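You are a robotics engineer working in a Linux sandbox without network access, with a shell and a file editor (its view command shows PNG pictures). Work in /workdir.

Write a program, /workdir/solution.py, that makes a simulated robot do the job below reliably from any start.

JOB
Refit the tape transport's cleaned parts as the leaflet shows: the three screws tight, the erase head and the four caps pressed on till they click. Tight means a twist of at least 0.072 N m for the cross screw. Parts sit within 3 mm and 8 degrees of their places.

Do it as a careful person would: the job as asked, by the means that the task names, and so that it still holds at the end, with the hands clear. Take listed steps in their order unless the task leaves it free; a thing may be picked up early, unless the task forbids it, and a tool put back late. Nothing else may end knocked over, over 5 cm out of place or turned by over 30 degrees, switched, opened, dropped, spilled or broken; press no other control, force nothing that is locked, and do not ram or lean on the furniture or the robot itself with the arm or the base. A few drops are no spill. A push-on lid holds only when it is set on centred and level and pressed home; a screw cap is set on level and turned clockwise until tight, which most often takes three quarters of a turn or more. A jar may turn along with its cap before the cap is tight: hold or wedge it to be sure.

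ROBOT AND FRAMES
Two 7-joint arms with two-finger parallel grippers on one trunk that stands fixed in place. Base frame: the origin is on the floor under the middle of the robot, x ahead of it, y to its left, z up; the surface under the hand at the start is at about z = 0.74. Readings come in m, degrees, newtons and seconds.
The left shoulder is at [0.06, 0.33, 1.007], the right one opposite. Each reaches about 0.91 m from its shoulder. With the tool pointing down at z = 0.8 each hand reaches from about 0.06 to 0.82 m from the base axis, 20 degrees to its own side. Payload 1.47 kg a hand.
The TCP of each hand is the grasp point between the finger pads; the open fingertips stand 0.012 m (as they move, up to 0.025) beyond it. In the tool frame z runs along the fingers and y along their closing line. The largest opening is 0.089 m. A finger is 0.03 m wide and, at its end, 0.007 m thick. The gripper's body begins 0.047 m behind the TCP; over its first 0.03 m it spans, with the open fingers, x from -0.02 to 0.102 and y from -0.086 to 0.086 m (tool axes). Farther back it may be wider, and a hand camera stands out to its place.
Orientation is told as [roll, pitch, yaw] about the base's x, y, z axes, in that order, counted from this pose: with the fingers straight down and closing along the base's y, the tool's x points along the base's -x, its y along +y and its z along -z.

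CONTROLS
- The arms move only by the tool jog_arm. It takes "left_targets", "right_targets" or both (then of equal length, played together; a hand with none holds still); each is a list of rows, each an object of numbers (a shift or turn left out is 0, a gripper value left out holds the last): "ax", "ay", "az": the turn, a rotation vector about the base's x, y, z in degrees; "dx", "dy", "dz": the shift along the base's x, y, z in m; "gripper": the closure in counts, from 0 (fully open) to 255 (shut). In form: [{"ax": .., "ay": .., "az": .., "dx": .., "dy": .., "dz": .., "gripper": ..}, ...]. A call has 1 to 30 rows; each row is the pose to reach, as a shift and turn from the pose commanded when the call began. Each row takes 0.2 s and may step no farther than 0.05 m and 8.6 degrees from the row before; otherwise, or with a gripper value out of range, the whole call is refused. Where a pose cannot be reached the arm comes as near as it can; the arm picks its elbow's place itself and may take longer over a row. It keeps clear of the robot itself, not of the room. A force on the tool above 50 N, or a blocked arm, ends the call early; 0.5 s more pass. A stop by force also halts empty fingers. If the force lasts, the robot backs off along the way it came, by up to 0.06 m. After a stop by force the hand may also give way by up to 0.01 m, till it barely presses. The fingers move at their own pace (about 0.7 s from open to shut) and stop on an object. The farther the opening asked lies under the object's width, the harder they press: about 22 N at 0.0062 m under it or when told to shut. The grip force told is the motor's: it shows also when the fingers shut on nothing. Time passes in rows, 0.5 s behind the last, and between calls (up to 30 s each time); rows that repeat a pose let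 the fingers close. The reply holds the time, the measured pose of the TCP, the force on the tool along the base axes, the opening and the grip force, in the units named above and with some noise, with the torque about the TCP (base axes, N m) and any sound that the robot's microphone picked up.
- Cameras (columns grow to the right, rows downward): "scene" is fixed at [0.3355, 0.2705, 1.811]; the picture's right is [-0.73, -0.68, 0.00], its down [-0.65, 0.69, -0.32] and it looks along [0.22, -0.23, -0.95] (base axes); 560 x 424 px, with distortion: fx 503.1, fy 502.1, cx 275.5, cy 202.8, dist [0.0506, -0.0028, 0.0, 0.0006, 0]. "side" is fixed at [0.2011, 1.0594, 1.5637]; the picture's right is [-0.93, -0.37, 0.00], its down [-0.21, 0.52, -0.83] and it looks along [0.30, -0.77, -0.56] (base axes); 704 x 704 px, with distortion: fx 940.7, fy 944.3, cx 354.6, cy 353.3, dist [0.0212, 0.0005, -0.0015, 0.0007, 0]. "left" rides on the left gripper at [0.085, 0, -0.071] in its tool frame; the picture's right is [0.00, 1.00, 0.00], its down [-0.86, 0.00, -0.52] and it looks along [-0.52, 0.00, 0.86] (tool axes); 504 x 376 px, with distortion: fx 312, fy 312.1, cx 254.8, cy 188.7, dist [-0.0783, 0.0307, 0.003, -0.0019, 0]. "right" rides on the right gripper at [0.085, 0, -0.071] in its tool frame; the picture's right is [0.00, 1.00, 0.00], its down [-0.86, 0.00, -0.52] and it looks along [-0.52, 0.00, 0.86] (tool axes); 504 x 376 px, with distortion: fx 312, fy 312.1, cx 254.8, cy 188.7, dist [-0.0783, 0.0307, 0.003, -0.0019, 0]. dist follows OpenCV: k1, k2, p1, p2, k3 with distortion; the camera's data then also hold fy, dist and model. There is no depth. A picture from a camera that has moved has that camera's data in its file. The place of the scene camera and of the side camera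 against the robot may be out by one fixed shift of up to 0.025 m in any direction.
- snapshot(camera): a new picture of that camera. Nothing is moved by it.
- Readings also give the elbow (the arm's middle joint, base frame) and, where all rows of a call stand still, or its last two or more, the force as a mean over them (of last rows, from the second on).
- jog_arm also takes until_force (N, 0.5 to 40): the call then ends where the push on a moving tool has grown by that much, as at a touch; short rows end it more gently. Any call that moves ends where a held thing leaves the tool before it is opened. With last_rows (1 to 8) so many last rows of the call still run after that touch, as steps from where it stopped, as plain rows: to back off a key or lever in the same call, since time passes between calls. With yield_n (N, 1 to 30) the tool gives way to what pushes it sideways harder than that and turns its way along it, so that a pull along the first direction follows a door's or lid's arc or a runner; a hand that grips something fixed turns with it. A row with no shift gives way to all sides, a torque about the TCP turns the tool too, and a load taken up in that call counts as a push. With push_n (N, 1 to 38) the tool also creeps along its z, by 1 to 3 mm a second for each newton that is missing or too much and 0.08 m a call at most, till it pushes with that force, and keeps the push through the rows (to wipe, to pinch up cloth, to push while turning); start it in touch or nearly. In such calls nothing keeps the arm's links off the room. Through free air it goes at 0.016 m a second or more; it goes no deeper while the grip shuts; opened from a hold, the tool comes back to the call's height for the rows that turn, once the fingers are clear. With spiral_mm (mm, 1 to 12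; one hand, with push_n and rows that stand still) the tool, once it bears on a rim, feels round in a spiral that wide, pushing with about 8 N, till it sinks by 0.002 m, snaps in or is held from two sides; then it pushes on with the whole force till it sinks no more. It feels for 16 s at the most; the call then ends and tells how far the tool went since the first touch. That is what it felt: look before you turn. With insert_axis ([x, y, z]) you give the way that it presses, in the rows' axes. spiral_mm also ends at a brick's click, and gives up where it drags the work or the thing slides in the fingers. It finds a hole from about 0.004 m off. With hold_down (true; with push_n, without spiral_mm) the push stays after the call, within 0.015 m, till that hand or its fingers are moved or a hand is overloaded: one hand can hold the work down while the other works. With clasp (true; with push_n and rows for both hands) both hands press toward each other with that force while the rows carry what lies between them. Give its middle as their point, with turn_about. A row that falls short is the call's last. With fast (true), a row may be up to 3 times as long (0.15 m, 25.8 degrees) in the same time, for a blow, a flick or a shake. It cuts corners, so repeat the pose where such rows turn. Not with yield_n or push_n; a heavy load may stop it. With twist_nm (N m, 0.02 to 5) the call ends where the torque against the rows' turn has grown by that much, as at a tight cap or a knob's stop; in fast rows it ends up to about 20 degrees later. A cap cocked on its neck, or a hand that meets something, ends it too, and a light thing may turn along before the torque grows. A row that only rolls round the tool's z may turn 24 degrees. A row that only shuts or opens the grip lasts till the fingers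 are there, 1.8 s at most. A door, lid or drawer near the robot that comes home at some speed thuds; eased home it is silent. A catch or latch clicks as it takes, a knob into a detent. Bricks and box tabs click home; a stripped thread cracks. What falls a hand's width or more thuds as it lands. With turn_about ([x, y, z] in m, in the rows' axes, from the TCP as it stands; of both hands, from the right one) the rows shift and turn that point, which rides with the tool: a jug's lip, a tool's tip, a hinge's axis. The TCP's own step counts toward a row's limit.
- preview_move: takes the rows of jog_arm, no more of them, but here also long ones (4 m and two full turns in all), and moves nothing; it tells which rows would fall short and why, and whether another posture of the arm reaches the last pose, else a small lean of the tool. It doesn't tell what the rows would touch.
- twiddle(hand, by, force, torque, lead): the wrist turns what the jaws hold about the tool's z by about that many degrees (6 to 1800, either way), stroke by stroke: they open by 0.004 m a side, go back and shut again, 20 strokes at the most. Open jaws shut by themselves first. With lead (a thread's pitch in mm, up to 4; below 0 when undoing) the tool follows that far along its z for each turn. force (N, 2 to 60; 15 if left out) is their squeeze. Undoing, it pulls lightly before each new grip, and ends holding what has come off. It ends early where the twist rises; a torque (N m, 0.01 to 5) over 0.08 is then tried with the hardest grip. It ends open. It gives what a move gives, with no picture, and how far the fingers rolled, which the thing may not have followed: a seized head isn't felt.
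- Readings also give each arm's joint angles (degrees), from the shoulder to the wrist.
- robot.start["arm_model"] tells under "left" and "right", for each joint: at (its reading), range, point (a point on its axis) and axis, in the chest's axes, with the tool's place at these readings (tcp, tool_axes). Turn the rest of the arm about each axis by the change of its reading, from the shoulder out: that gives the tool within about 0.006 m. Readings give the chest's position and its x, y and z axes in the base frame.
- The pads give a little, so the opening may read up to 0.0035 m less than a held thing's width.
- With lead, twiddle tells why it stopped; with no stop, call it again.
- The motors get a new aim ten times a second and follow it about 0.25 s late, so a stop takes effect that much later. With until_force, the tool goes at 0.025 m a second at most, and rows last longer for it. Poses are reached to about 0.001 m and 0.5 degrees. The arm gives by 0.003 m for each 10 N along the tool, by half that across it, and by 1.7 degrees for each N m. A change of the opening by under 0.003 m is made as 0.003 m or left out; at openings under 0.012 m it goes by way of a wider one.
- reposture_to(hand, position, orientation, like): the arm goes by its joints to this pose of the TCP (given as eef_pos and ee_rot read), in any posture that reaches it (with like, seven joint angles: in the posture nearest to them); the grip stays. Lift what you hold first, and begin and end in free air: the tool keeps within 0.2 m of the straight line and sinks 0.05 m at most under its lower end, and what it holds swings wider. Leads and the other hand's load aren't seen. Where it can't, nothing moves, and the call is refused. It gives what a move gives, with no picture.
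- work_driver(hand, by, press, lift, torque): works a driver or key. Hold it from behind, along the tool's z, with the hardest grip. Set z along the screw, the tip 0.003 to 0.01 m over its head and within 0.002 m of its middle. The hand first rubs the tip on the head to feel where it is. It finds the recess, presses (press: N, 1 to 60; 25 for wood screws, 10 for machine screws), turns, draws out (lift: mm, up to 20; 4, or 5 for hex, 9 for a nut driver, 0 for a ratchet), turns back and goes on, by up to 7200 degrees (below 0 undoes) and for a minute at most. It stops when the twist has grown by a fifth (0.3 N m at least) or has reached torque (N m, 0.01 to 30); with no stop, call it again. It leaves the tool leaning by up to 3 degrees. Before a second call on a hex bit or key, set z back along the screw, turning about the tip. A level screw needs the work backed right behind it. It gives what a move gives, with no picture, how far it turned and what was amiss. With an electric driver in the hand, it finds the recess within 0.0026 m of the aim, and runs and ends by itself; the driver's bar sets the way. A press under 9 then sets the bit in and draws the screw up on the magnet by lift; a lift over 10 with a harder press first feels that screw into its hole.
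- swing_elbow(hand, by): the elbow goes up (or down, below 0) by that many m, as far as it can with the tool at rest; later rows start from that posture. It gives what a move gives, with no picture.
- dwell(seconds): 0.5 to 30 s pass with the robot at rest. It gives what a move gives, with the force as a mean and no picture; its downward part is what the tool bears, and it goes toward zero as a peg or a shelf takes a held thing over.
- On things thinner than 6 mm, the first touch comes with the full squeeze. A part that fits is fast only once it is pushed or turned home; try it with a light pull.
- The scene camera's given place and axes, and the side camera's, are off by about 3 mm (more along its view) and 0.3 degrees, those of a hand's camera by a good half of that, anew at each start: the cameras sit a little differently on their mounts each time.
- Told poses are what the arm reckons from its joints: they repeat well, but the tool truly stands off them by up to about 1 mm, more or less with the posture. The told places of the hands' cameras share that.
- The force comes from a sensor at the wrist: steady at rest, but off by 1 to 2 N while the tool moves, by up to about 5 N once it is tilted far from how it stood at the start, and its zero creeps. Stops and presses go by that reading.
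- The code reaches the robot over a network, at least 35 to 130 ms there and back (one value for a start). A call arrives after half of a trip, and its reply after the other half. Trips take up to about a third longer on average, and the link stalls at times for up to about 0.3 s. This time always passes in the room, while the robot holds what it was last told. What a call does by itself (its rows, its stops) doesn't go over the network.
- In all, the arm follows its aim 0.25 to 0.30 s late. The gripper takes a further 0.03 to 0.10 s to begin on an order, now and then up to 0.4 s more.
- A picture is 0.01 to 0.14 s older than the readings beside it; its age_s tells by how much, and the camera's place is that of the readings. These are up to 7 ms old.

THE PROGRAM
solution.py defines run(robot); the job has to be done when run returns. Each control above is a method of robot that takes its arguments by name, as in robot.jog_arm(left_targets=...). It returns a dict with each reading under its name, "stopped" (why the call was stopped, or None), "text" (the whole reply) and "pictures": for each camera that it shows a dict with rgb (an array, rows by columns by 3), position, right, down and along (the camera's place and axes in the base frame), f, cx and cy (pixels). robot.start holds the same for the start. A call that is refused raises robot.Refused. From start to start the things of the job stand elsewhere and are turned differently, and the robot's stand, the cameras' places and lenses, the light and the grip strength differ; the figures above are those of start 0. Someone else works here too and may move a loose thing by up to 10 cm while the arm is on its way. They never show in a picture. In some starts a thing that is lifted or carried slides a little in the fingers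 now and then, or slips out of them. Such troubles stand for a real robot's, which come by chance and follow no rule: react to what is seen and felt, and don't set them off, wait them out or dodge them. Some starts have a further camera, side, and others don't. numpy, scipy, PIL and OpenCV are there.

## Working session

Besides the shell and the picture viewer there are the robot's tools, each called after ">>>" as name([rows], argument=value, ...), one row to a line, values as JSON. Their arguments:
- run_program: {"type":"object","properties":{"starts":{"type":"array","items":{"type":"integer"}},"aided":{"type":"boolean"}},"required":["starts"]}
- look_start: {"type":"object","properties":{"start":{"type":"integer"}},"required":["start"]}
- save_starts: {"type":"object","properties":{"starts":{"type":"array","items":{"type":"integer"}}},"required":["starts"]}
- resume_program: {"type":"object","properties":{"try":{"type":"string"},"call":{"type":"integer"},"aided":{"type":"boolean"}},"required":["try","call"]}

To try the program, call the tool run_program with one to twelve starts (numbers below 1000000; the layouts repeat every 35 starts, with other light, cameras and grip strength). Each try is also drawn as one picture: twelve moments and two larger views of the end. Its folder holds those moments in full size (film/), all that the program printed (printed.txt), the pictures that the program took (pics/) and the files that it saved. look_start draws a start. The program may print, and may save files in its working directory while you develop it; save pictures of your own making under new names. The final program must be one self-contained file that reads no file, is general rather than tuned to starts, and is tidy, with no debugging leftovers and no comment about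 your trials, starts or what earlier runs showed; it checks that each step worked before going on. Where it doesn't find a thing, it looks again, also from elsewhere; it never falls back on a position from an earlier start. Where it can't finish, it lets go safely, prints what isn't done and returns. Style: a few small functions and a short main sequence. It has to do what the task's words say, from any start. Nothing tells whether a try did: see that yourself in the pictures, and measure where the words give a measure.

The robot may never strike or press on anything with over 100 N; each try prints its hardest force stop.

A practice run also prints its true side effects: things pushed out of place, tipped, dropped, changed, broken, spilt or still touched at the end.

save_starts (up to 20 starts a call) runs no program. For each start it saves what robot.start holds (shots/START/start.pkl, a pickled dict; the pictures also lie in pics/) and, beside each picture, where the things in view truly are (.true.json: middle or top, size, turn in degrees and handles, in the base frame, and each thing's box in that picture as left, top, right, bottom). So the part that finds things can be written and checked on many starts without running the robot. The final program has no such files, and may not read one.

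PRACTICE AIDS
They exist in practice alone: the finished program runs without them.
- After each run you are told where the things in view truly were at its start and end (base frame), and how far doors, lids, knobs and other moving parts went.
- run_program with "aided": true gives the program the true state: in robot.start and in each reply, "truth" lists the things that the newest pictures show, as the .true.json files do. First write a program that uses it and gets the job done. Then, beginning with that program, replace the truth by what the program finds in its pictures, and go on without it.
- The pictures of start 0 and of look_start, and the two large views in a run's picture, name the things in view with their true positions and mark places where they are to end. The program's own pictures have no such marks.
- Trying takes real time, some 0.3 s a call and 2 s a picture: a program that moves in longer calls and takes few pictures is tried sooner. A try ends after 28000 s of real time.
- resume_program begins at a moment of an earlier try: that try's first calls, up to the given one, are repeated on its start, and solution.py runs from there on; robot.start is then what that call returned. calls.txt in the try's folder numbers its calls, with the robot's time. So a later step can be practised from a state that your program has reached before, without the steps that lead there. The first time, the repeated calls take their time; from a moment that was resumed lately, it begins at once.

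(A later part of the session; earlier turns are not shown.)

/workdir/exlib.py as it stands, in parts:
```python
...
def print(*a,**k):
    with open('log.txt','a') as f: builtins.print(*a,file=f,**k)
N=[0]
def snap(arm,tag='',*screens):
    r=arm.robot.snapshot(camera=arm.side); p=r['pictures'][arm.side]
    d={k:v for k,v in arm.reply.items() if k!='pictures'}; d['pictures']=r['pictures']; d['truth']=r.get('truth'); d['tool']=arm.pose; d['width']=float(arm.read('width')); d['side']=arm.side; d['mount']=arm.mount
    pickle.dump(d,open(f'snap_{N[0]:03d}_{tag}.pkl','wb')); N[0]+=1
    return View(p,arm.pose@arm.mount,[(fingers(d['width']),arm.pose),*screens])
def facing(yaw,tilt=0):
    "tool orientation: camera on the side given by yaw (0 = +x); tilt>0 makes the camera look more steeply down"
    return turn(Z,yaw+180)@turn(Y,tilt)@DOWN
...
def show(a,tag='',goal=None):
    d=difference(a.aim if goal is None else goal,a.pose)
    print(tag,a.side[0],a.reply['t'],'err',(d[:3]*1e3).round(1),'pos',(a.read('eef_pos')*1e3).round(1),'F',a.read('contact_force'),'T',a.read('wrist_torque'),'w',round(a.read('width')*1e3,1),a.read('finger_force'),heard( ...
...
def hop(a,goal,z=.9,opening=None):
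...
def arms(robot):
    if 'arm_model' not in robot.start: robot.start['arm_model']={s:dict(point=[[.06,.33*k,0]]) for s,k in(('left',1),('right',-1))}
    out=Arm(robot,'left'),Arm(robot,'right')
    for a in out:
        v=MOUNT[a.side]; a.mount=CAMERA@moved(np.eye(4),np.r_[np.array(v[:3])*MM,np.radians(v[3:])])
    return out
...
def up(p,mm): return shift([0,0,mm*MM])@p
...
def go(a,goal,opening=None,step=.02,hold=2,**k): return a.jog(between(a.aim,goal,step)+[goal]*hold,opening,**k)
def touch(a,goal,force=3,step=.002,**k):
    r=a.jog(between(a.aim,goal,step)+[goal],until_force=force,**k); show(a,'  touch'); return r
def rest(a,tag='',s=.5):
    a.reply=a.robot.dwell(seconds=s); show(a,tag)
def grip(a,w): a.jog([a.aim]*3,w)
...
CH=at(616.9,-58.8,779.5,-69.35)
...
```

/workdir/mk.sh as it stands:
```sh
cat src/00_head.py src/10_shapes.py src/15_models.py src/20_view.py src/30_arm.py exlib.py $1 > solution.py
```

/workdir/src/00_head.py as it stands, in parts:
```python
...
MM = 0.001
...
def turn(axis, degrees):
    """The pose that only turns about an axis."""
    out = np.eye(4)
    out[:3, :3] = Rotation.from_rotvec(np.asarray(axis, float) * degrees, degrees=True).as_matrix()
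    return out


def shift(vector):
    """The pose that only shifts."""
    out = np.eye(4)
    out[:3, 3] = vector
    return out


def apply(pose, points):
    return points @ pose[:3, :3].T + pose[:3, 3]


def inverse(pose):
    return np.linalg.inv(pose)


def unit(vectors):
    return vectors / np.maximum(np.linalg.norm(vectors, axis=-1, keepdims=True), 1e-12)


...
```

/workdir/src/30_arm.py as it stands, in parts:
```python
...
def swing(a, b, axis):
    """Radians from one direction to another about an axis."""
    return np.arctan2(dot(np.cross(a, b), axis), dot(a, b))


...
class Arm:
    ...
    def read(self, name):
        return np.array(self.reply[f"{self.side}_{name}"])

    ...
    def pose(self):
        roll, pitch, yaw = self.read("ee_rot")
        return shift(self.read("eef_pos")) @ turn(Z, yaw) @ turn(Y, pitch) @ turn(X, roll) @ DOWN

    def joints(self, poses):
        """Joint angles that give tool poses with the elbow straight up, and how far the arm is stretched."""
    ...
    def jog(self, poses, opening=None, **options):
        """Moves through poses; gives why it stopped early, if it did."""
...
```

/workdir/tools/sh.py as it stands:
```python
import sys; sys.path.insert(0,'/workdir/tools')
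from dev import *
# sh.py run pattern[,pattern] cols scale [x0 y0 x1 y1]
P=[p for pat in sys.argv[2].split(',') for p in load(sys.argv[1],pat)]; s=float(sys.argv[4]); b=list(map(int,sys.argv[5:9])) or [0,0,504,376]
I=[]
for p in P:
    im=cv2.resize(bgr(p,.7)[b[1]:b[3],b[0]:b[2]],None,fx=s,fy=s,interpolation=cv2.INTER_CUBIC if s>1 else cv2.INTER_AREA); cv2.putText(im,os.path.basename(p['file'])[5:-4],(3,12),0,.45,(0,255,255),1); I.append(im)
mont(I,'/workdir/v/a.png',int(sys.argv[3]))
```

View /workdir/v/a.png

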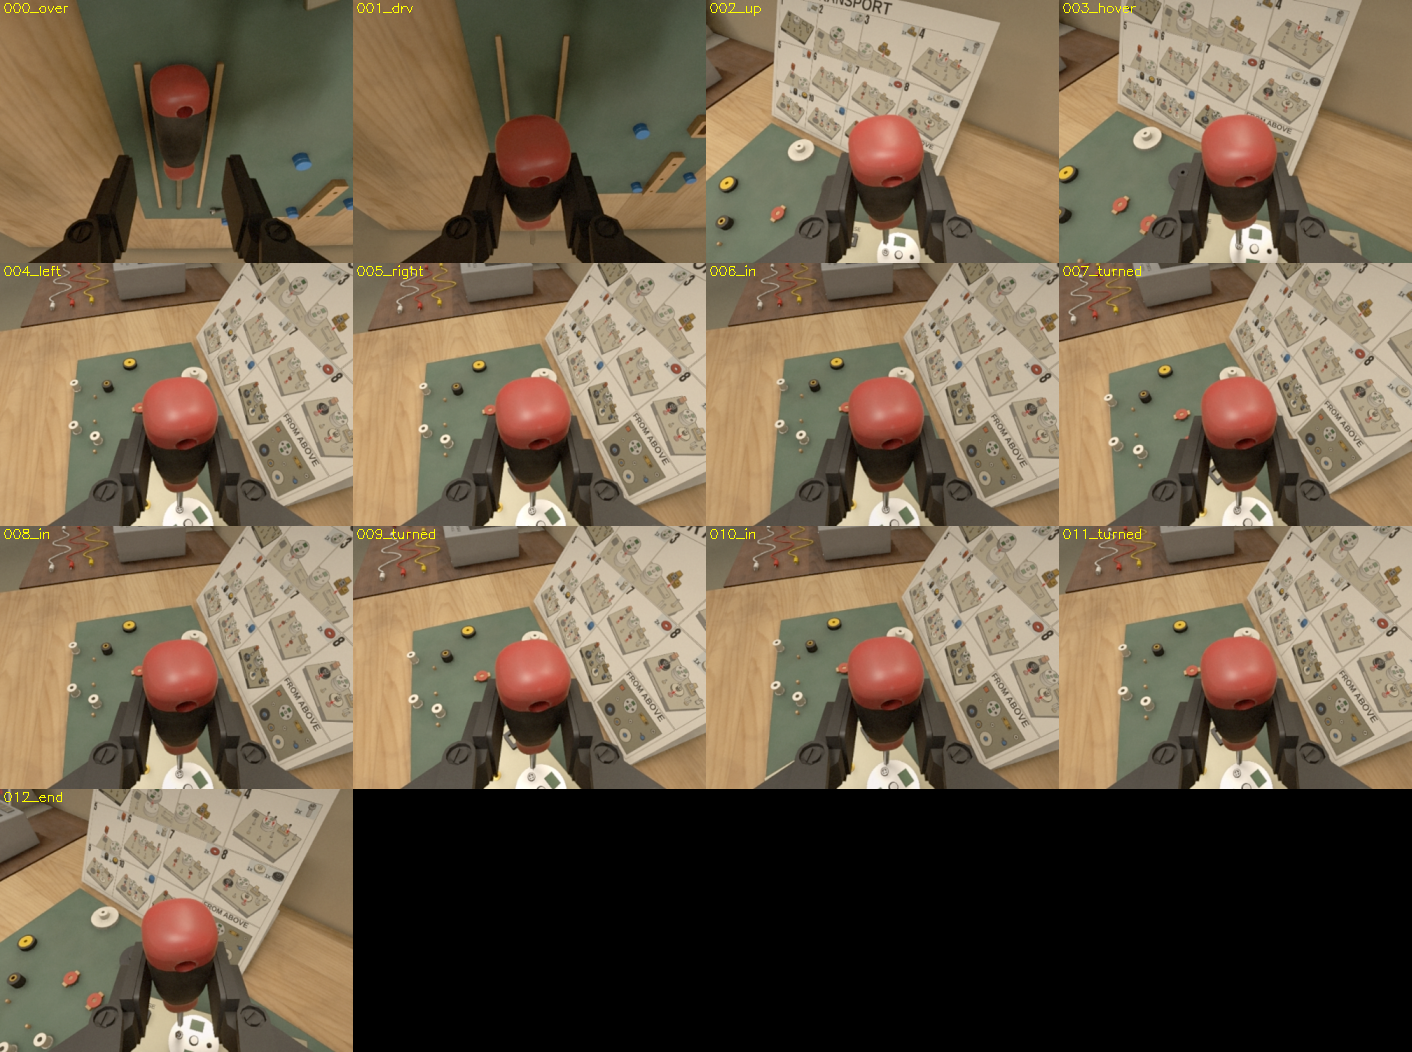

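```bash
cd /workdir
cat ex8.py; cut -c1-260 runs/021_start0/log.txt | head -40; cut -c1-200 runs/018_start0/log.txt | tail -22
```

```text
def work(a,**k):
    t=a.reply['t']
    try:
        a.reply=a.robot.work_driver(hand=a.side,**k); print({k:v for k,v in a.reply.items() if not k.startswith(('left_','right_','text','chest'))})
    except a.robot.Refused as e:
        print('REFUSED',e); a.reply=a.robot.dwell(seconds=.5)
    a.aim=a.pose; show(a,'work %.0fs'%(a.reply['t']-t)); print(' rot',a.read('ee_rot'),a.read('joint angles')); snap(a,'done')
def run(robot):
    L,R=arms(robot); z=40
    def over(lean,z):
        p=apply(CH,np.array([-38,42,z])*MM); d=unit((p-L.shoulder)*[1,1,0])
        g=shift(p)@turn(np.cross(d,Z),lean)@facing(0)@shift([-.0007,0,-.1786])
        hop(L,up(g,10),.9); go(L,g); print('LEAN',lean,L.joints(g)[1]); snap(L,'over')
    for lean in (6,10,14):
        over(lean,40); work(L,by=360,press=10,lift=4,torque=.13); go(L,L.aim@shift([0,0,-.01]))
    over(10,38)
    for i in range(4):
        work(L,by=360,press=10,lift=4,torque=.13)
        if L.reply['stopped']: break
    go(L,L.aim@shift([0,0,-.01])); over(2,37)
    for t in (.13,.2,.3,.45,.7): print('TORQUE',t); work(L,by=120,press=15,lift=4,torque=t)
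LEAN 6 0.598292963890354
REFUSED the controller broke the call off; the robot may have moved
work 58s l 306.8 err [0. 0. 0.] pos [627.6   1.  991.1] F [-0.1 -0.2  0.3] T [0.   0.02 0.  ] w 29.2 22.1 
 rot [-5.   3.7 85. ] [ 12.8  35.2  26.   68.9 -14.4  72.9 -57.5]
LEAN 10 0.5682064840147037
{'stopped': None, 't': 350.4, 'turned': 358.0, 'pictures': {}}
work 37s l 350.4 err [0. 0. 0.] pos [613.7   8.2 990.2] F [ 0.9 -0.8  1.1] T [-0.17 -0.18 -0.01] w 29.2 22.1 turned: 358.0
 rot [-9.8 -0.5 49.4] [  6.6  28.6  30.9  81.4 -15.   64.2 -92.1]
LEAN 14 0.5380370948842661
REFUSED the controller broke the call off; the robot may have moved
work 58s l 415.1 err [0. 0. 0.] pos [605.6   5.  989.4] F [ 0.2 -0.1 -0.5] T [ 0.    0.05 -0.01] w 29.2 21.8 
 rot [ -2.4  -8.2 -15.3] [   0.4   31.1   41.4   81.1  -22.4   67.2 -152.1]
LEAN 10 0.5674413353883638
REFUSED the controller broke the call off; the robot may have moved
work 55s l 478.9 err [0. 0. 0.] pos [605.2   8.6 985.6] F [ 0.2 -0.1  0.2] T [0.   0.02 0.  ] w 29.2 22.6 
 rot [ -7.    9.6 107.2] [ 13.2  23.6  20.9  87.9  -8.5  58.2 -36.8]
{'stopped': None, 't': 526.8, 'turned': 221.0, 'pictures': {}}
work 48s l 526.8 err [0. 0. 0.] pos [605.8   6.3 988.7] F [ 0.1 -0.1 -0.5] T [ 0.01  0.05 -0.01] w 29.2 21.6 turned: 221.0
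 rot [ -2.5  -7.3 -17.3] [   1.1   31.6   40.5   79.9  -21.4   68.4 -154.8]
{'stopped': None, 't': 552.2, 'turned': 358.0, 'pictures': {}}
work 25s l 552.2 err [0. 0. 0.] pos [617.   -5.  985.9] F [ 0.2 -0.1 -0.4] T [ 0.01  0.06 -0.02] w 29.2 22.1 turned: 358.0
 rot [  4.2  10.7 177.3] [23.7 26.7 10.2 81.8 -7.  60.6 32.1]
{'stopped': None, 't': 570.9, 'turned': 359.0, 'pictures': {}}
work 19s l 570.9 err [0. 0. 0.] pos [619.9  -4.7 985.8] F [ 0.3  0.  -0.4] T [-0.02  0.08 -0.02] w 29.2 21.6 turned: 359.0
 rot [-8.2  8.3 96.2] [ 12.5  28.5  23.8  81.1 -11.3  61.1 -46.2]
LEAN 2 0.6270559099045645
TORQUE 0.13
{'stopped': None, 't': 630.2, 'turned': 31.0, 'pictures': {}}
work 53s l 630.2 err [0. 0. 0.] pos [607.7   3.2 989.6] F [ 0.2  0.1 -0.5] T [-0.03  0.06 -0.02] w 29.7 21.1 turned: 31.0
 rot [-4.6 -6.1 -9. ] [   2.3   32.2   39.1   78.3  -19.6   68.9 -147.7]
TORQUE 0.2
{'stopped': 'the bit has left its recess', 't': 640.4, 'turned': 55.0, 'pictures': {}}
work 10s l 640.4 err [0. 0. 0.] pos [615.7  -4.9 984.9] F [-0.1  0.   0.6] T [ 0.04 -0.08  0.02] w 29.7 21.6 turned: 55.0 | stopped: the bit has left its recess
 rot [   9.4    8.6 -148.8] [29.1 25.5  3.8 83.7 -5.8 58.7 65.4]
TORQUE 0.3
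{'stopped': None, 't': 677.1, 'turned': 119.0, 'pictures': {}}
work 37s l 677.1 err [0. 0. 0.] pos [615.   -8.6 986.1] F [ 0.1 -0.2 -0.5] T [ 0.01  0.04 -0.01] w 29.2 22.5 turned: 119.0
 rot [-8.5  8.  88.3] [ 11.6  28.4  25.1  81.6 -10.6  61.1 -54.1]
TORQUE 0.45
{'stopped': 'the bit has left its recess', 't': 686.9, 'turned': 55.0, 'pictures': {}}
grip r 213.0 err [-0.4  0.5  0.4] pos [ 532.4 -311.7  778.8] F [0.  0.7 0.3] T [-0.05  0.    0.  ] w 32.0 22.0 
lifted r 215.7 err [-0.2 -0.   0.4] pos [ 532.6 -312.2  838.8] F [-0.1  0.3 -1.2] T [-0.03 -0.02  0.01] w 32.0 21.5 
 driver in right tip [128.4  -0.2  26.6] rear [-75.2  -0.3  13.2] 0.54
offer r 220.0 err [-0.4  0.1  0.4] pos [499.6 -29.9 970.4] F [ 0.6  0.1 -0.5] T [-0.05  0.08  0.05] w 32.0 22.0 
 driver in right tip [128.2  -0.5  27. ] rear [-75.3  -0.1  13.3] 0.48
True (array([ 18.2853,   4.0636,  -0.    , 123.8032,  70.8535,  56.8527, -26.5966]), np.float64(0.41525803658768906))
pre l 225.7 err [-0.3 -0.5  0.3] pos [ 499.3   78.3 1020.7] F [-0.4  0.   0.8] T [0.11 0.07 0.04] w 50.4 0.0 
  touch l 229.7 err [-0.  -0.2  0.3] pos [499.7  20.3 982.1] F [-0.5 -0.2  0.7] T [0.11 0.05 0.04] w 50.4 0.2 
both l 232.3 err [-0.  -0.1  0.3] pos [499.7  20.4 982.1] F [-0.5 -0.4  1.4] T [0.12 0.04 0.03] w 29.2 21.5 
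both r 232.3 err [-0.5  0.1  0. ] pos [499.5 -29.9 970. ] F [ 0.7  0.3 -0.8] T [-0.08  0.1   0.03] w 32.0 22.5 
mine l 236.8 err [-0.  -0.3 -0.2] pos [499.7  20.2 981.6] F [-0.4 -0.1  0.7] T [0.15 0.05 0.04] w 29.2 22.6 
 driver in left tip [  4.4  -0.  178.6] rear [ -3.4  -0.6 -25.3] 0.5
 driver in left tip [  6.6  -0.5 178.6] rear [ -4.9  -0.5 -25. ] 0.46
```

```bash
cd /workdir; cat > ex10.py <<'EOF'
TIP=np.array([.0007,0,.1786])
def roll(a,deg,step=24,**k):
    n=int(np.ceil(abs(deg)/step)); before=a.read('joint angles')[6]
    goal=a.aim@turn(Z,deg); z=a.aim[:3,2]
    rows=[dict(zip(('ax','ay','az'),(z*deg*(i+1)/n).tolist())) for i in range(n)]; rows.append(rows[-1])
    a.reply=a.robot.jog_arm(**{a.side+'_targets':rows},**k); a.aim=a.pose if a.reply['stopped'] or 'push_n' in k else goal
    show(a,'roll %.0f'%(a.read('joint angles')[6]-before)); tip(a)
def tip(a): print('     tip',(apply(inverse(CH),apply(a.pose,TIP))*1e3).round(2),a.read('joint angles'))
def run(robot):
    L,R=arms(robot); p=apply(CH,np.array([-38,42,38])*MM); d=unit((p-L.shoulder)*[1,1,0]); az=np.degrees(np.arctan2(d[1],d[0]))
    def over(lean): return shift(p)@turn(np.cross(d,Z),lean)@facing(az+140)@shift(-TIP)
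    hop(L,up(over(3),10),.9)
    def cycle(lean,deg=280,step=24,twist=.1):
        g=over(lean); print('LEAN',lean,L.joints(g)[1]); go(L,g); tip(L)
        touch(L,g@shift([0,0,.012]),4,.001); tip(L); snap(L,'in')
        roll(L,deg,step,push_n=10,twist_nm=twist); stop=L.reply['stopped']; snap(L,'turned')
        go(L,L.aim@shift([0,0,-.008]),hold=0); roll(L,-np.degrees(swing(g[:3,0],L.aim[:3,0],g[:3,2])%(2*np.pi)))
        return stop
    for lean in (3,8,13,13,13,13,13):
        if cycle(lean): break
    cycle(13,100,8,.1); cycle(3,100,8,.1)
    for t in (.15,.2,.3,.5): cycle(3,100,8,t)
EOF
sh mk.sh ex10.py
```

```text
(no output)
```

>>> resume_program(try="018_start0", call=134)

```text
start 0: the program ran to its end; ended at 390 s after 92 calls; force stops 0; side effects: mech driver is still touched; picture: runs/023_start0/film.png
truly, at the start (base frame, m): tape transport chassis middle [0.617, -0.059, 0.781], turned -69.0 degrees; thrust washer middle [0.613, 0.13, 0.756], turned -90.0 degrees; supply reel table middle [0.703, 0.13, 0.759], turned -90.0 degrees; thrust washer middle [0.613, 0.19, 0.756], turned -90.0 degrees; take-up reel table middle [0.735, 0.245, 0.759], turned -172.0 degrees; idler wheel middle [0.605, 0.317, 0.754], turned -103.0 degrees; pinch roller middle [0.555, 0.257, 0.758], turned -121.0 degrees; guide roller middle [0.496, 0.17, 0.759], turned 86.0 degrees; guide roller middle [0.533, 0.14, 0.759], turned -141.0 degrees; guide roller middle [0.49, 0.273, 0.759], turned 42.0 degrees; head drum middle [0.596, 0.424, 0.746], turned 125.0 degrees; audio head middle [0.784, -0.156, 0.756], turned -55.0 degrees; retaining cap middle [0.684, -0.458, 0.753], turned 41.0 degrees; retaining cap middle [0.752, -0.434, 0.753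], turned -28.0 degrees; retaining cap middle [0.645, -0.337, 0.753], turned 158.0 degrees; retaining cap middle [0.603, -0.504, 0.745], turned -23.0 degrees
truly, at the end (base frame, m): tape transport chassis middle [0.617, -0.059, 0.781], turned -69.0 degrees; thrust washer middle [0.613, 0.13, 0.756], turned -90.0 degrees; supply reel table middle [0.703, 0.13, 0.759], turned -90.0 degrees; thrust washer middle [0.613, 0.19, 0.756], turned -90.0 degrees; take-up reel table middle [0.735, 0.245, 0.759], turned -172.0 degrees; idler wheel middle [0.605, 0.317, 0.754], turned -103.0 degrees; pinch roller middle [0.555, 0.257, 0.758], turned -121.0 degrees; guide roller middle [0.496, 0.17, 0.759], turned 86.0 degrees; guide roller middle [0.533, 0.14, 0.759], turned -141.0 degrees; guide roller middle [0.49, 0.273, 0.759], turned 42.0 degrees; head drum middle [0.649, -0.025, 0.802], turned -70.0 degrees; audio head middle [0.689, -0.084, 0.802], turned -69.0 degrees; retaining cap middle [0.684, -0.458, 0.753], turned 41.0 degrees; retaining cap middle [0.752, -0.434, 0.753], turned -28.0 degrees; retaining cap middle [0.645, -0.337, 0.753], turned 158.0 degrees; retaining cap middle [0.603, -0.504, 0.745], turned -23.0 degrees
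```

```bash
cd /workdir; sed -e 's/(left hand)//; s/; the commanded pose is now the measured one//' runs/023_start0/log.txt | cut -c1-250 | head -130; python tools/sh.py 023 '*' 8 2.2 215 95 295 175
```

```text
LEAN 3 0.6210588644155762
     tip [-37.97  40.45  37.58] [ 31.6  39.8  -2.5  56.4   1.7  80.9 139.2]
  touch l 253.7 err [0. 0. 0.] pos [634.9  -3.9 992.7] F [0.4 0.2 0.8] T [0.06 0.02 0.01] w 29.2 22.2 stopped in row 8 : FORCE
     tip [-38.78  41.71  34.79] [ 31.6  39.7  -2.6  57.1   1.7  80.4 139.1]
roll -268 l 257.4 err [0. 0. 0.] pos [634.4  -4.8 991.5] F [-1.   1.7  7.9] T [0.27 0.19 0.01] w 29.2 21.7 
     tip [-37.61  40.69  33.6 ] [   9.9   44.8   39.2   56.5  -27.2   83.6 -128.6]
roll 266 l 261.5 err [ 0.7 -0.3 -0.2] pos [634.9  -5.2 993.4] F [ 0.2  0.5 -0.1] T [0.07 0.04 0.01] w 29.2 22.0 
     tip [-37.54  41.87  35.51] [ 34.3  39.9  -7.3  56.9   4.7  80.5 137.8]
LEAN 8 0.5836121201030663
     tip [-37.89  42.63  37.64] [ 35.7  29.6  -7.8  74.6   4.3  68.1 138. ]
  touch l 264.7 err [0. 0. 0.] pos [621.9   3.3 991. ] F [-0.2 -0.1  0.4] T [0.04 0.07 0.  ] w 29.2 21.8 stopped in row 7 : FORCE
     tip [-37.93  41.91  34.51] [ 35.7  29.7  -7.7  75.1   4.3  67.6 138. ]
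roll -267 l 268.4 err [0. 0. 0.] pos [623.1   2.7 989.9] F [-2.4  0.9  8.6] T [ 0.1   0.34 -0.01] w 29.2 22.5 
     tip [-36.51  41.84  33.38] [   5.3   34.6   36.6   73.9  -21.6   70.3 -128.7]
roll 266 l 272.4 err [-0.5  0.2  1.1] pos [621.9   3.7 991.1] F [-1.3  0.3  0.7] T [ 0.04  0.23 -0.02] w 29.2 22.1 
     tip [-38.17  42.51  34.67] [ 36.5  29.5  -8.9  75.5   4.9  67.3 137.2]
LEAN 13 0.5459397229824592
     tip [-38.42  43.49  39.11] [ 37.9  21.6  -9.3  88.7   3.8  56.8 137.6]
  touch l 275.8 err [0. 0. 0.] pos [609.3  10.9 988.4] F [-0.4  0.  -0.2] T [0.05 0.13 0.01] w 29.2 22.1 stopped in row 8 : FORCE
     tip [-37.56  42.8   34.73] [ 37.7  22.1  -9.2  88.6   4.2  56.7 137.6]
roll -267 l 279.6 err [0. 0. 0.] pos [610.5   9.6 987.9] F [-3.3  1.7  8.6] T [ 0.01  0.31 -0.03] w 29.7 21.8 
     tip [-35.94  43.23  34.19] [   4.1   25.7   32.9   87.6  -17.1   58.4 -129.8]
roll 267 l 283.8 err [ 0.1  0.1 -0.3] pos [609.4  10.8 989.1] F [ 0.  -0.2  0.3] T [-0.06  0.07 -0.01] w 29.7 22.1 
     tip [-37.56  43.58  35.51] [ 36.9  22.   -8.1  88.6   3.5  56.6 137.6]
LEAN 13 0.5459397229824592
     tip [-38.7   43.19  37.26] [ 37.   21.8  -8.2  88.6   3.3  56.8 138.2]
  touch l 286.7 err [0. 0. 0.] pos [609.1  10.9 989.4] F [-0.1  0.2  0.6] T [0.02 0.05 0.  ] w 29.7 22.1 stopped in row 6 : FORCE
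     tip [-38.29  43.6   35.76] [ 37.   22.   -8.2  88.6   3.3  56.7 138.2]
roll -268 l 290.4 err [0. 0. 0.] pos [611.2   7.1 982.5] F [-0.8 -1.3  7.2] T [-0.34 -0.06 -0.05] w 29.7 21.6 
     tip [-29.67  44.41  29.68] [   3.    25.5   33.9   89.4  -17.5   55.6 -129.6]
roll 268 l 294.4 err [-0.1  2.5 -1.1] pos [609.4  12.  984. ] F [-1.2  2.   0. ] T [0.29 0.24 0.05] w 29.2 21.8 
     tip [-38.    46.09  30.86] [ 36.7  21.6  -7.8  90.3   2.9  54.7 138.5]
LEAN 13 0.5459397229824592
     tip [-38.41  45.36  37.8 ] [ 36.7  21.2  -7.8  89.6   2.8  55.7 138.5]
  touch l 298.5 err [0. 0. 0.] pos [609.5  11.4 984.1] F [0.  0.1 0.9] T [0.03 0.01 0.01] w 29.2 21.8 stopped in row 12 : FORCE
     tip [-37.66  46.24  30.95] [ 36.7  21.7  -7.8  90.1   2.8  54.8 138.6]
roll -268 l 303.2 err [0. 0. 0.] pos [614.1   8.2 981.1] F [ 0.  -1.  10.3] T [-0.39 -0.36 -0.02] w 29.7 21.7 
     tip [-26.44  50.27  29.39] [   1.4   25.2   35.2   91.   -18.3   53.3 -129.2]
roll 269 l 307.4 err [-0.7  1.6  0.4] pos [611.4  12.  982.1] F [0.6 0.6 4.2] T [ 0.02 -0.11  0.03] w 29.7 21.7 
     tip [-34.74  52.62  30.25] [ 36.7  20.9  -7.6  92.2   2.   51.8 139.5]
LEAN 13 0.5459397229824592
     tip [-41.64  42.6   34.91] [ 36.4  21.3  -7.3  89.6   2.4  56.3 138.8]
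  touch l 310.2 err [0. 0. 0.] pos [607.   11.9 987.2] F [-0.3  0.1  0.4] T [0.02 0.08 0.  ] w 29.7 22.5 stopped in row 6 : FORCE
     tip [-40.88  42.63  33.51] [ 36.4  21.6  -7.3  89.5   2.4  56.2 138.8]
roll -268 l 314.4 err [0. 0. 0.] pos [608.9   9.9 986. ] F [-2.5  0.1  8.3] T [-0.14  0.2  -0.04] w 29.7 22.4 
     tip [-37.02  42.91  32.41] [   2.9   25.5   34.4   88.5  -18.2   57.8 -128.9]
roll 268 l 318.4 err [-0.9  1.8  0.1] pos [607.1  12.4 987.5] F [ 0.2  1.2 -0.3] T [0.16 0.02 0.03] w 29.7 21.9 
     tip [-41.87  45.35  34.11] [ 36.2  21.2  -6.8  90.    1.2  55.6 139. ]
LEAN 13 0.5459397229824592
     tip [-38.88  42.84  38.21] [ 35.5  21.1  -6.4  89.5   2.6  56.2 138.1]
  touch l 321.9 err [0. 0. 0.] pos [608.2  10.9 987.1] F [-0.7 -1.2  0.7] T [-0.25  0.21 -0.06] w 29.7 21.9 stopped in row 9 : FORCE
     tip [-37.3   43.24  33.76] [ 35.6  21.4  -6.4  89.8   2.7  55.4 138.5]
roll -268 l 325.6 err [0. 0. 0.] pos [609.5  11.2 985.6] F [-3.   0.8  8.1] T [ 0.01  0.31 -0.02] w 29.7 21.7 
     tip [-37.    42.88  32.03] [   2.    25.7   35.3   88.7  -18.    57.6 -129.6]
roll 268 l 329.6 err [-0.3  0.3  1.1] pos [608.4  12.6 987.2] F [ 0.  -0.2  0. ] T [0.03 0.01 0.01] w 29.7 22.5 
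     tip [-38.17  44.88  34.11] [ 35.4  21.1  -6.3  90.4   2.5  54.9 138.4]
LEAN 13 0.5459397229824592
     tip [-39.5   42.34  38.11] [ 35.7  21.6  -6.3  88.7   2.1  56.9 139.1]
  touch l 333.4 err [0. 0. 0.] pos [608.5   9.8 987. ] F [-0.4  0.   0.1] T [-0.02  0.12 -0.02] w 29.7 21.8 stopped in row 10 : FORCE
     tip [-38.08  42.67  33.26] [ 35.6  22.1  -6.3  88.7   2.2  56.5 139. ]
roll -96 l 336.9 err [0. 0. 0.] pos [609.7   8.6 986.5] F [-3.4  1.5  8.6] T [0.13 0.28 0.01] w 29.7 21.5 
     tip [-36.56  43.8   32.82] [23.8 22.8  8.2 87.8 -4.7 57.2 43.1]
roll 96 l 339.5 err [-0.1 -0.5 -0.2] pos [608.7   9.8 987.3] F [ 0.2 -0.1 -0.6] T [ 0.01  0.05 -0.01] w 29.7 21.9 
     tip [-38.13  43.28  33.61] [ 35.5  22.   -6.2  88.7   2.   56.4 138.8]
LEAN 3 0.6210588644155762
     tip [-36.32  42.06  38.27] [ 33.2  39.3  -5.5  57.5   3.8  80.  138. ]
  touch l 343.3 err [0. 0. 0.] pos [635.3  -4.8 992.2] F [ 0.  -0.1  0.6] T [0.   0.01 0.01] w 29.7 21.5 stopped in row 9 : FORCE
     tip [-36.21  42.34  34.37] [ 33.3  39.2  -5.5  58.3   3.8  79.3 138. ]
roll -95 l 346.7 err [0. 0. 0.] pos [635.   -4.5 992.2] F [-1.8  0.9  8.9] T [ 0.09  0.28 -0.01] w 29.7 21.8 
     tip [-35.61  42.41  34.43] [24.4 39.4 10.  58.3 -6.2 79.4 42.9]
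roll 95 l 349.3 err [-0.5  0.2  0.9] pos [634.4  -4.1 993.2] F [ 0.2 -0.2 -0.4] T [0.02 0.03 0.01] w 29.7 21.9 
     tip [-38.44  41.47  35.31] [ 33.9  39.6  -6.6  57.5   4.4  80.2 137.9]
LEAN 3 0.6210588644155762
     tip [-38.23  41.7   39.11] [ 33.8  39.7  -6.6  56.7   4.4  80.8 137.8]
  touch l 353.1 err [0. 0. 0.] pos [635.1  -4.8 991.7] F [ 0.2 -0.1  0.5] T [ 0.   -0.01  0.  ] w 29.7 21.8 stopped in row 10 : FORCE
     tip [-37.53  41.86  33.81] [ 33.9  39.7  -6.6  57.6   4.4  80.  137.8]
roll -95 l 356.6 err [0. 0. 0.] pos [635.2  -5.  989.1] F [-1.2  1.7  9. ] T [0.23 0.23 0.01] w 29.7 22.8 
     tip [-36.07  43.88  31.34] [25.2 39.4  8.9 58.7 -6.1 79.  42.8]
roll 95 l 359.2 err [-0.3  0.4  1.2] pos [635.1  -4.5 990.3] F [0.  1.3 1.5] T [0.22 0.03 0.  ] w 29.7 21.6 
     tip [-38.12  42.92  32.44] [ 34.6  39.5  -7.7  58.1   4.8  79.5 137.7]
LEAN 3 0.6210588644155762
     tip [-36.97  41.67  38.03] [ 34.2  39.9  -7.4  56.6   5.1  80.8 137.4]
  touch l 363.1 err [0. 0. 0.] pos [635.7  -3.8 990.1] F [0.7 0.7 0.7] T [ 0.13 -0.11  0.  ] w 29.7 21.9 stopped in row 11 : FORCE
     tip [-38.24  43.4   32.24] [ 34.4  39.6  -7.6  58.1   4.9  79.5 137.5]
roll -95 l 366.6 err [0. 0. 0.] pos [635.   -5.1 988.9] F [-1.   0.6  9.1] T [0.04 0.14 0.01] w 29.7 22.3 
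     tip [-36.54  42.44  31.07] [25.7 39.9  8.2 57.8 -5.5 79.7 42.2]
roll 95 l 369.4 err [0.7 0.3 0.6] pos [636.1  -4.3 989.6] F [ 2.2 -0.4 -0.2] T [-0.07 -0.32  0.  ] w 29.7 21.9 
     tip [-38.28  43.    31.69] [ 34.8  40.1  -8.4  57.3   5.5  80.1 137.3]
LEAN 3 0.6210588644155762
     tip [-39.5   40.92  37.94] [ 34.6  40.6  -8.3  55.3   5.6  82.  137.6]
  touch l 373.5 err [0. 0. 0.] pos [634.9  -4.2 989.4] F [ 0.9 -0.2 -0.8] T [-0.08 -0.15 -0.01] w 29.7 22.1 stopped in row 11 : FORCE
     tip [-38.51  42.56  31.52] [ 35.   39.6  -8.5  58.3   5.3  79.5 137.7]
roll -95 l 377.1 err [0. 0. 0.] pos [635.   -4.9 989. ] F [-0.8  0.3  9.2] T [-0.01  0.13 -0.01] w 29.7 22.0 
     tip [-36.89  43.53  31.2 ] [26.1 39.6  7.4 58.3 -5.1 79.3 42.3]
roll 95 l 379.7 err [0.7 1.2 0.1] pos [635.6  -3.7 989.1] F [ 1.6  0.  -0.2] T [ 0.01 -0.22  0.  ] w 29.7 21.9 
     tip [-39.07  42.8   31.19] [ 35.2  40.   -9.1  57.5   5.9  80.1 137.6]
LEAN 3 0.6210588644155762
     tip [-39.57  40.76  37.45] [ 34.9  40.5  -9.   55.6   6.1  81.8 137.5]
  touch l 383.8 err [0. 0. 0.] pos [635.2  -3.8 989. ] F [0.2 0.1 1.4] T [-0.02  0.    0.  ] w 29.7 22.1 stopped in row 12 : FORCE
     tip [-38.79  42.68  31.11] [ 35.3  39.7  -9.1  58.1   5.9  79.7 137.5]
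roll -96 l 387.2 err [0. 0. 0.] pos [635.6  -4.8 989.1] F [-0.5  0.   8.3] T [-0.07  0.04  0.  ] w 29.7 22.1 
     tip [-36.89  43.51  31.27] [26.4 39.9  6.8 57.7 -4.6 79.7 42. ]
roll 95 l 389.8 err [-0.1  0.9  1.1] pos [635.4  -3.9 990.2] F [1.  0.4 0.2] T [ 0.   -0.09  0.  ] w 29.7 22.3 
     tip [-38.93  42.21  32.28] [ 35.4  40.3  -9.6  56.9   6.3  80.5 137.3]
```

View /workdir/v/a.png

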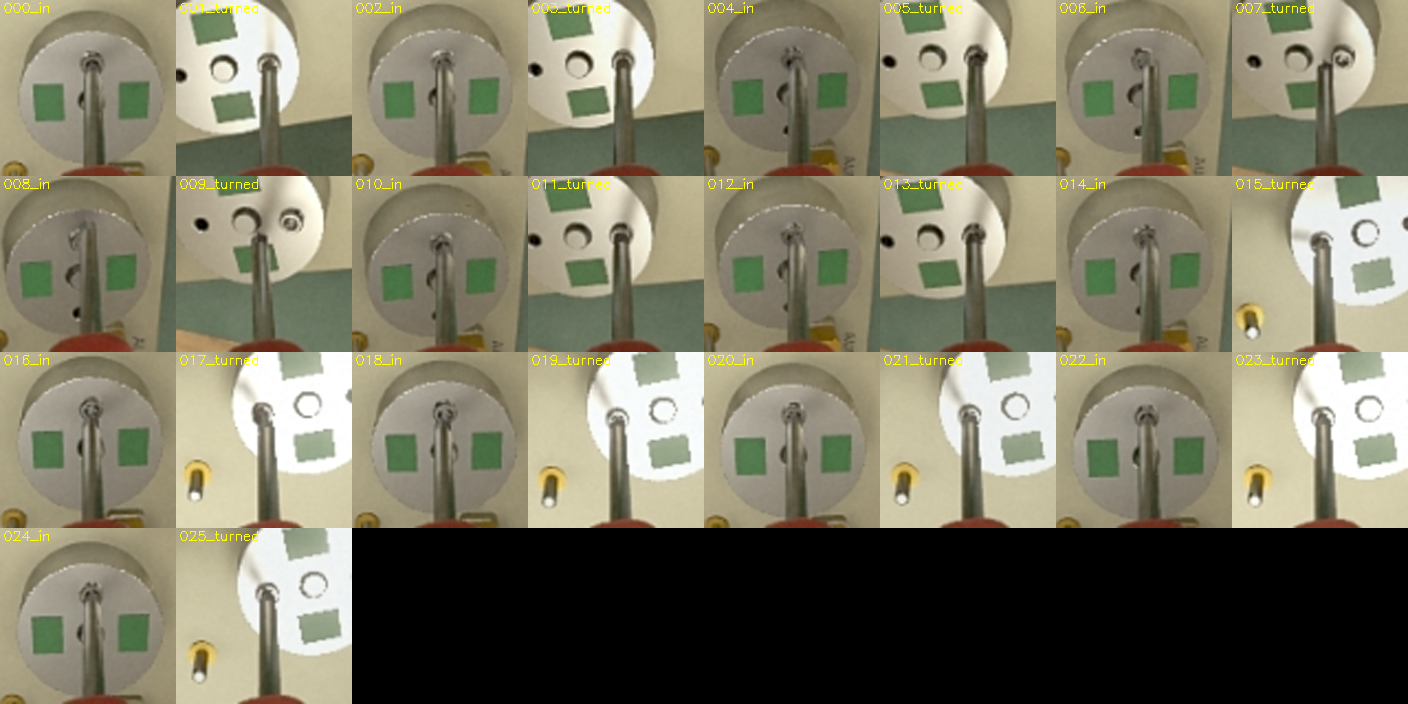

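```bash
cd /workdir
cat > ex11.py <<'EOF'
TIP=np.array([.0007,0,.180])
def roll(a,deg,step=24,**k):
    n=int(np.ceil(abs(deg)/step)); before=a.pose
    goal=a.aim@turn(Z,deg); z=a.aim[:3,2]
    rows=[dict(zip(('ax','ay','az'),(z*deg*(i+1)/n).tolist())) for i in range(n)]
    a.reply=a.robot.jog_arm(**{a.side+'_targets':rows},**k); a.aim=a.pose if a.reply['stopped'] or 'push_n' in k else goal
    done=(np.degrees(swing(before[:3,0],a.pose[:3,0],z))*np.sign(deg)+20)%360-20
    if k: show(a,'roll %.0f'%done); tip(a)
    return done
def tip(a): print('     tip',(apply(inverse(CH),apply(a.pose,TIP))*1e3).round(2),round(time.time()%10000))
def run(robot):
    L,R=arms(robot); p=apply(CH,np.array([-38,42,32])*MM); d=unit((p-L.shoulder)*[1,1,0]); az=np.degrees(np.arctan2(d[1],d[0]))
    def over(lean,phase,back): return shift(p)@turn(np.cross(d,Z),lean)@facing(az+150)@turn(Z,phase)@shift(-TIP-Z*back)
    hop(L,up(over(10,0,.006),10),.9)
    def cycle(lean,phase,deg,step,twist,push):
        g=over(lean,phase,.005); go(L,g,hold=1)
        for i in range(5):
            e=(apply(L.pose,TIP)-apply(g,TIP)); e=np.linalg.norm(np.cross(e,g[:3,2]))
            if e<.0008: break
            L.jog([g@shift(-Z*.003),g,g])
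        print('LEAN',lean,'twist',twist,'rerolls',i,round(e*1e3,1)); tip(L)
        touch(L,g@shift([0,0,.009]),4,.001); tip(L)
        done=roll(L,deg,step,push_n=push,twist_nm=twist); stop=L.reply['stopped']
        if stop: rest(L,'  rest')
        L.jog([L.aim@shift([0,0,-.008])]); phase=(phase+done+20)%90-20; roll(L,-(np.degrees(swing(over(lean,phase,0)[:3,0],L.aim[:3,0],g[:3,2])%(2*np.pi))))
        return stop,phase
    phase=0
    for k in range(9):
        stop,phase=cycle(10,phase,*((270,24,.1,7) if k<4 else (180,8,.1,10)))
        if stop: break
    snap(L,'tight')
    for t in (.1,.15,.2,.3,.5): stop,phase=cycle(10,phase,64,8,t,10 if t<.2 else 18)
    snap(L,'end')
EOF
sh mk.sh ex11.py
```

```text
(no output)
```

>>> resume_program(try="018_start0", call=134)

```text
start 0: the program crashed; ended at 403 s after 91 calls; force stops 0; side effects: mech driver is still touched; picture: runs/024_start0/film.png
truly, at the start (base frame, m): tape transport chassis middle [0.617, -0.059, 0.781], turned -69.0 degrees; thrust washer middle [0.613, 0.13, 0.756], turned -90.0 degrees; supply reel table middle [0.703, 0.13, 0.759], turned -90.0 degrees; thrust washer middle [0.613, 0.19, 0.756], turned -90.0 degrees; take-up reel table middle [0.735, 0.245, 0.759], turned -172.0 degrees; idler wheel middle [0.605, 0.317, 0.754], turned -103.0 degrees; pinch roller middle [0.555, 0.257, 0.758], turned -121.0 degrees; guide roller middle [0.496, 0.17, 0.759], turned 86.0 degrees; guide roller middle [0.533, 0.14, 0.759], turned -141.0 degrees; guide roller middle [0.49, 0.273, 0.759], turned 42.0 degrees; head drum middle [0.596, 0.424, 0.746], turned 125.0 degrees; audio head middle [0.784, -0.156, 0.756], turned -55.0 degrees; retaining cap middle [0.684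, -0.458, 0.753], turned 41.0 degrees; retaining cap middle [0.752, -0.434, 0.753], turned -28.0 degrees; retaining cap middle [0.645, -0.337, 0.753], turned 158.0 degrees; retaining cap middle [0.603, -0.504, 0.745], turned -23.0 degrees
truly, at the end (base frame, m): tape transport chassis middle [0.617, -0.059, 0.781], turned -69.0 degrees; thrust washer middle [0.613, 0.13, 0.756], turned -90.0 degrees; supply reel table middle [0.703, 0.13, 0.759], turned -90.0 degrees; thrust washer middle [0.613, 0.19, 0.756], turned -90.0 degrees; take-up reel table middle [0.735, 0.245, 0.759], turned -172.0 degrees; idler wheel middle [0.605, 0.317, 0.754], turned -103.0 degrees; pinch roller middle [0.555, 0.257, 0.758], turned -121.0 degrees; guide roller middle [0.496, 0.17, 0.759], turned 86.0 degrees; guide roller middle [0.533, 0.14, 0.759], turned -141.0 degrees; guide roller middle [0.49, 0.273, 0.759], turned 42.0 degrees; head drum middle [0.649, -0.025, 0.802], turned -69.0 degrees; audio head middle [0.689, -0.084, 0.802], turned -69.0 degrees; retaining cap middle [0.684, -0.458, 0.753], turned 41.0 degrees; retaining cap middle [0.752, -0.434, 0.753], turned -28.0 degrees; retaining cap middle [0.645, -0.337, 0.753], turned 158.0 degrees; retaining cap middle [0.603, -0.504, 0.745], turned -23.0 degrees
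Traceback (most recent call last):
  File "solution.py", line 510, in run
    for t in (.1,.15,.2,.3,.5): stop,phase=cycle(10,phase,64,8,t,10 if t<.2 else 18)
                                           ~~~~~^^^^^^^^^^^^^^^^^^^^^^^^^^^^^^^^^^^^
  File "solution.py", line 498, in cycle
    L.jog([g@shift(-Z*.003),g,g])
    ~~~~~^^^^^^^^^^^^^^^^^^^^^^^^
  File "solution.py", line 382, in jog
    self.reply = self.robot.jog_arm(**{f"{self.side}_targets": rows}, **options)
                 ~~~~~~~~~~~~~~~~~~^^^^^^^^^^^^^^^^^^^^^^^^^^^^^^^^^^^^^^^^^^^^^
Refused: row 1 steps farther than a row can; nothing moved
```

```bash
cd /workdir; sed -e 's/(left hand)//; s/; the commanded pose is now the measured one//; s/err \[0. 0. 0.\]//; s/pos \[[^]]*\]//' runs/024_start0/log.txt | cut -c1-200 | head -130
```

```text
LEAN 10 twist 0.1 rerolls 4 1.3
     tip [-38.02  40.36  36.98] 9024
  touch l 259.6   F [0.1 0.4 0.2] T [ 0.07 -0.03  0.02] w 29.2 22.5 stopped in row 7 : FORCE
     tip [-38.51  41.42  33.56] 9035
roll 270 l 262.9   F [-1.6  1.7  6. ] T [0.23 0.23 0.  ] w 29.2 21.9 
     tip [-37.01  40.95  32.46] 9065
LEAN 10 twist 0.1 rerolls 0 0.4
     tip [-38.32  41.47  33.14] 9083
  touch l 269.0   F [0.3 0.4 0.5] T [ 0.05 -0.01  0.01] w 29.2 21.4 stopped in row 4 : FORCE
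     tip [-38.62  41.56  31.97] 9094
roll 270 l 272.3   F [-1.2  2.   6.9] T [0.26 0.16 0.01] w 29.2 22.0 
     tip [-37.01  40.73  31.9 ] 9125
LEAN 10 twist 0.1 rerolls 2 0.7
     tip [-38.3   40.83  37.14] 9151
  touch l 281.6   F [-0.3  0.6  0.6] T [0.12 0.14 0.  ] w 29.2 21.8 stopped in row 8 : FORCE
     tip [-38.59  41.65  32.37] 9162
roll 270 l 284.9   F [-1.6  1.1  5.8] T [ 0.05  0.32 -0.02] w 29.2 22.2 
     tip [-37.42  41.16  31.29] 9194
LEAN 10 twist 0.1 rerolls 4 1.3
     tip [-37.43  41.61  37.44] 9227
  touch l 297.7   F [-0.2  0.4  0.6] T [0.06 0.05 0.01] w 29.2 21.9 stopped in row 8 : FORCE
     tip [-37.23  42.34  32.7 ] 9239
roll 270 l 301.0   F [-2.   1.4  5. ] T [0.18 0.29 0.01] w 29.2 21.7 
     tip [-37.36  40.91  30.67] 9271
LEAN 10 twist 0.1 rerolls 0 0.2
     tip [-38.16  41.96  33.65] 9288
  touch l 307.7   F [-0.2  0.3  0.3] T [0.06 0.05 0.01] w 29.2 21.7 stopped in row 6 : FORCE
     tip [-38.17  42.12  31.71] 9299
roll 180 l 312.9   F [-2.7  0.7  9. ] T [ 0.01  0.33 -0.03] w 29.2 22.2 
     tip [-35.05  41.64  30.78] 9346
LEAN 10 twist 0.1 rerolls 4 2.2
     tip [-36.98  40.12  37.85] 9393
  touch l 325.0   F [0.1 0.1 0.5] T [ 0.    0.03 -0.01] w 29.2 21.6 stopped in row 9 : FORCE
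     tip [-35.87  41.91  33.45] 9404
roll 180 l 330.1   F [-2.7  1.5  9.3] T [ 0.1   0.3  -0.01] w 29.7 21.6 
     tip [-32.24  41.82  31.  ] 9453
LEAN 10 twist 0.1 rerolls 4 1.3
     tip [-38.15  41.97  37.67] 9495
  touch l 342.7 err [-0.5  0.2  3. ]  F [-0.3  0.4  3.2] T [-0.02  0.06 -0.01] w 29.2 22.1 
     tip [-36.04  43.06  31.39] 9505
roll 180 l 347.8   F [-2.1  0.8  7.5] T [-0.2   0.16 -0.07] w 29.2 22.0 
     tip [-36.9   41.83  29.99] 9552
LEAN 10 twist 0.1 rerolls 4 1.3
     tip [-39.75  40.01  36.78] 9596
  touch l 360.3 err [0.5 0.3 1.8]  F [-0.4  0.6  3.1] T [-0.02  0.02  0.  ] w 29.2 22.3 
     tip [-37.78  42.31  29.72] 9612
roll 180 l 365.5   F [-3.3  1.   9.8] T [-0.03  0.45 -0.06] w 29.2 22.3 
     tip [-34.46  42.2   29.73] 9657
LEAN 10 twist 0.1 rerolls 4 2.1
     tip [-37.01  41.92  38.33] 9702
  touch l 378.1 err [0.3 0.6 2.9]  F [-0.6  0.9  2.8] T [ 0.05  0.08 -0.01] w 29.2 21.9 
     tip [-36.58  42.67  31.08] 9713
roll 180 l 383.3   F [-3.2  0.1  9.1] T [-0.07  0.32 -0.03] w 29.7 21.6 
     tip [-35.32  42.38  29.54] 9759
LEAN 10 twist 0.1 rerolls 4 1.8
     tip [-37.13  41.69  38.5 ] 9800
  touch l 395.8   F [0.1 0.4 0.6] T [ 0.02  0.06 -0.01] w 29.7 21.3 stopped in row 10 : FORCE
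     tip [-36.24  42.98  31.08] 9810
roll 64 l 398.0   F [-3.7  1.6  8.4] T [ 0.12  0.58 -0.03] w 29.7 21.8 
     tip [-35.29  42.37  31.29] 9827
```

```bash
cd /workdir
ls runs/006_start7 | head -40; python tools/sh.py 006_start7 '*' 3 .95
```

```text
calls.txt
film
film.png
log.txt
pics
printed.txt
snap_000_sv.pkl
snap_001_sv.pkl
snap_002_sv.pkl
snap_003_sv.pkl
snap_004_sv.pkl
snap_005_sv.pkl
snap_006_sv.pkl
snap_007_sv.pkl
solution.py
```

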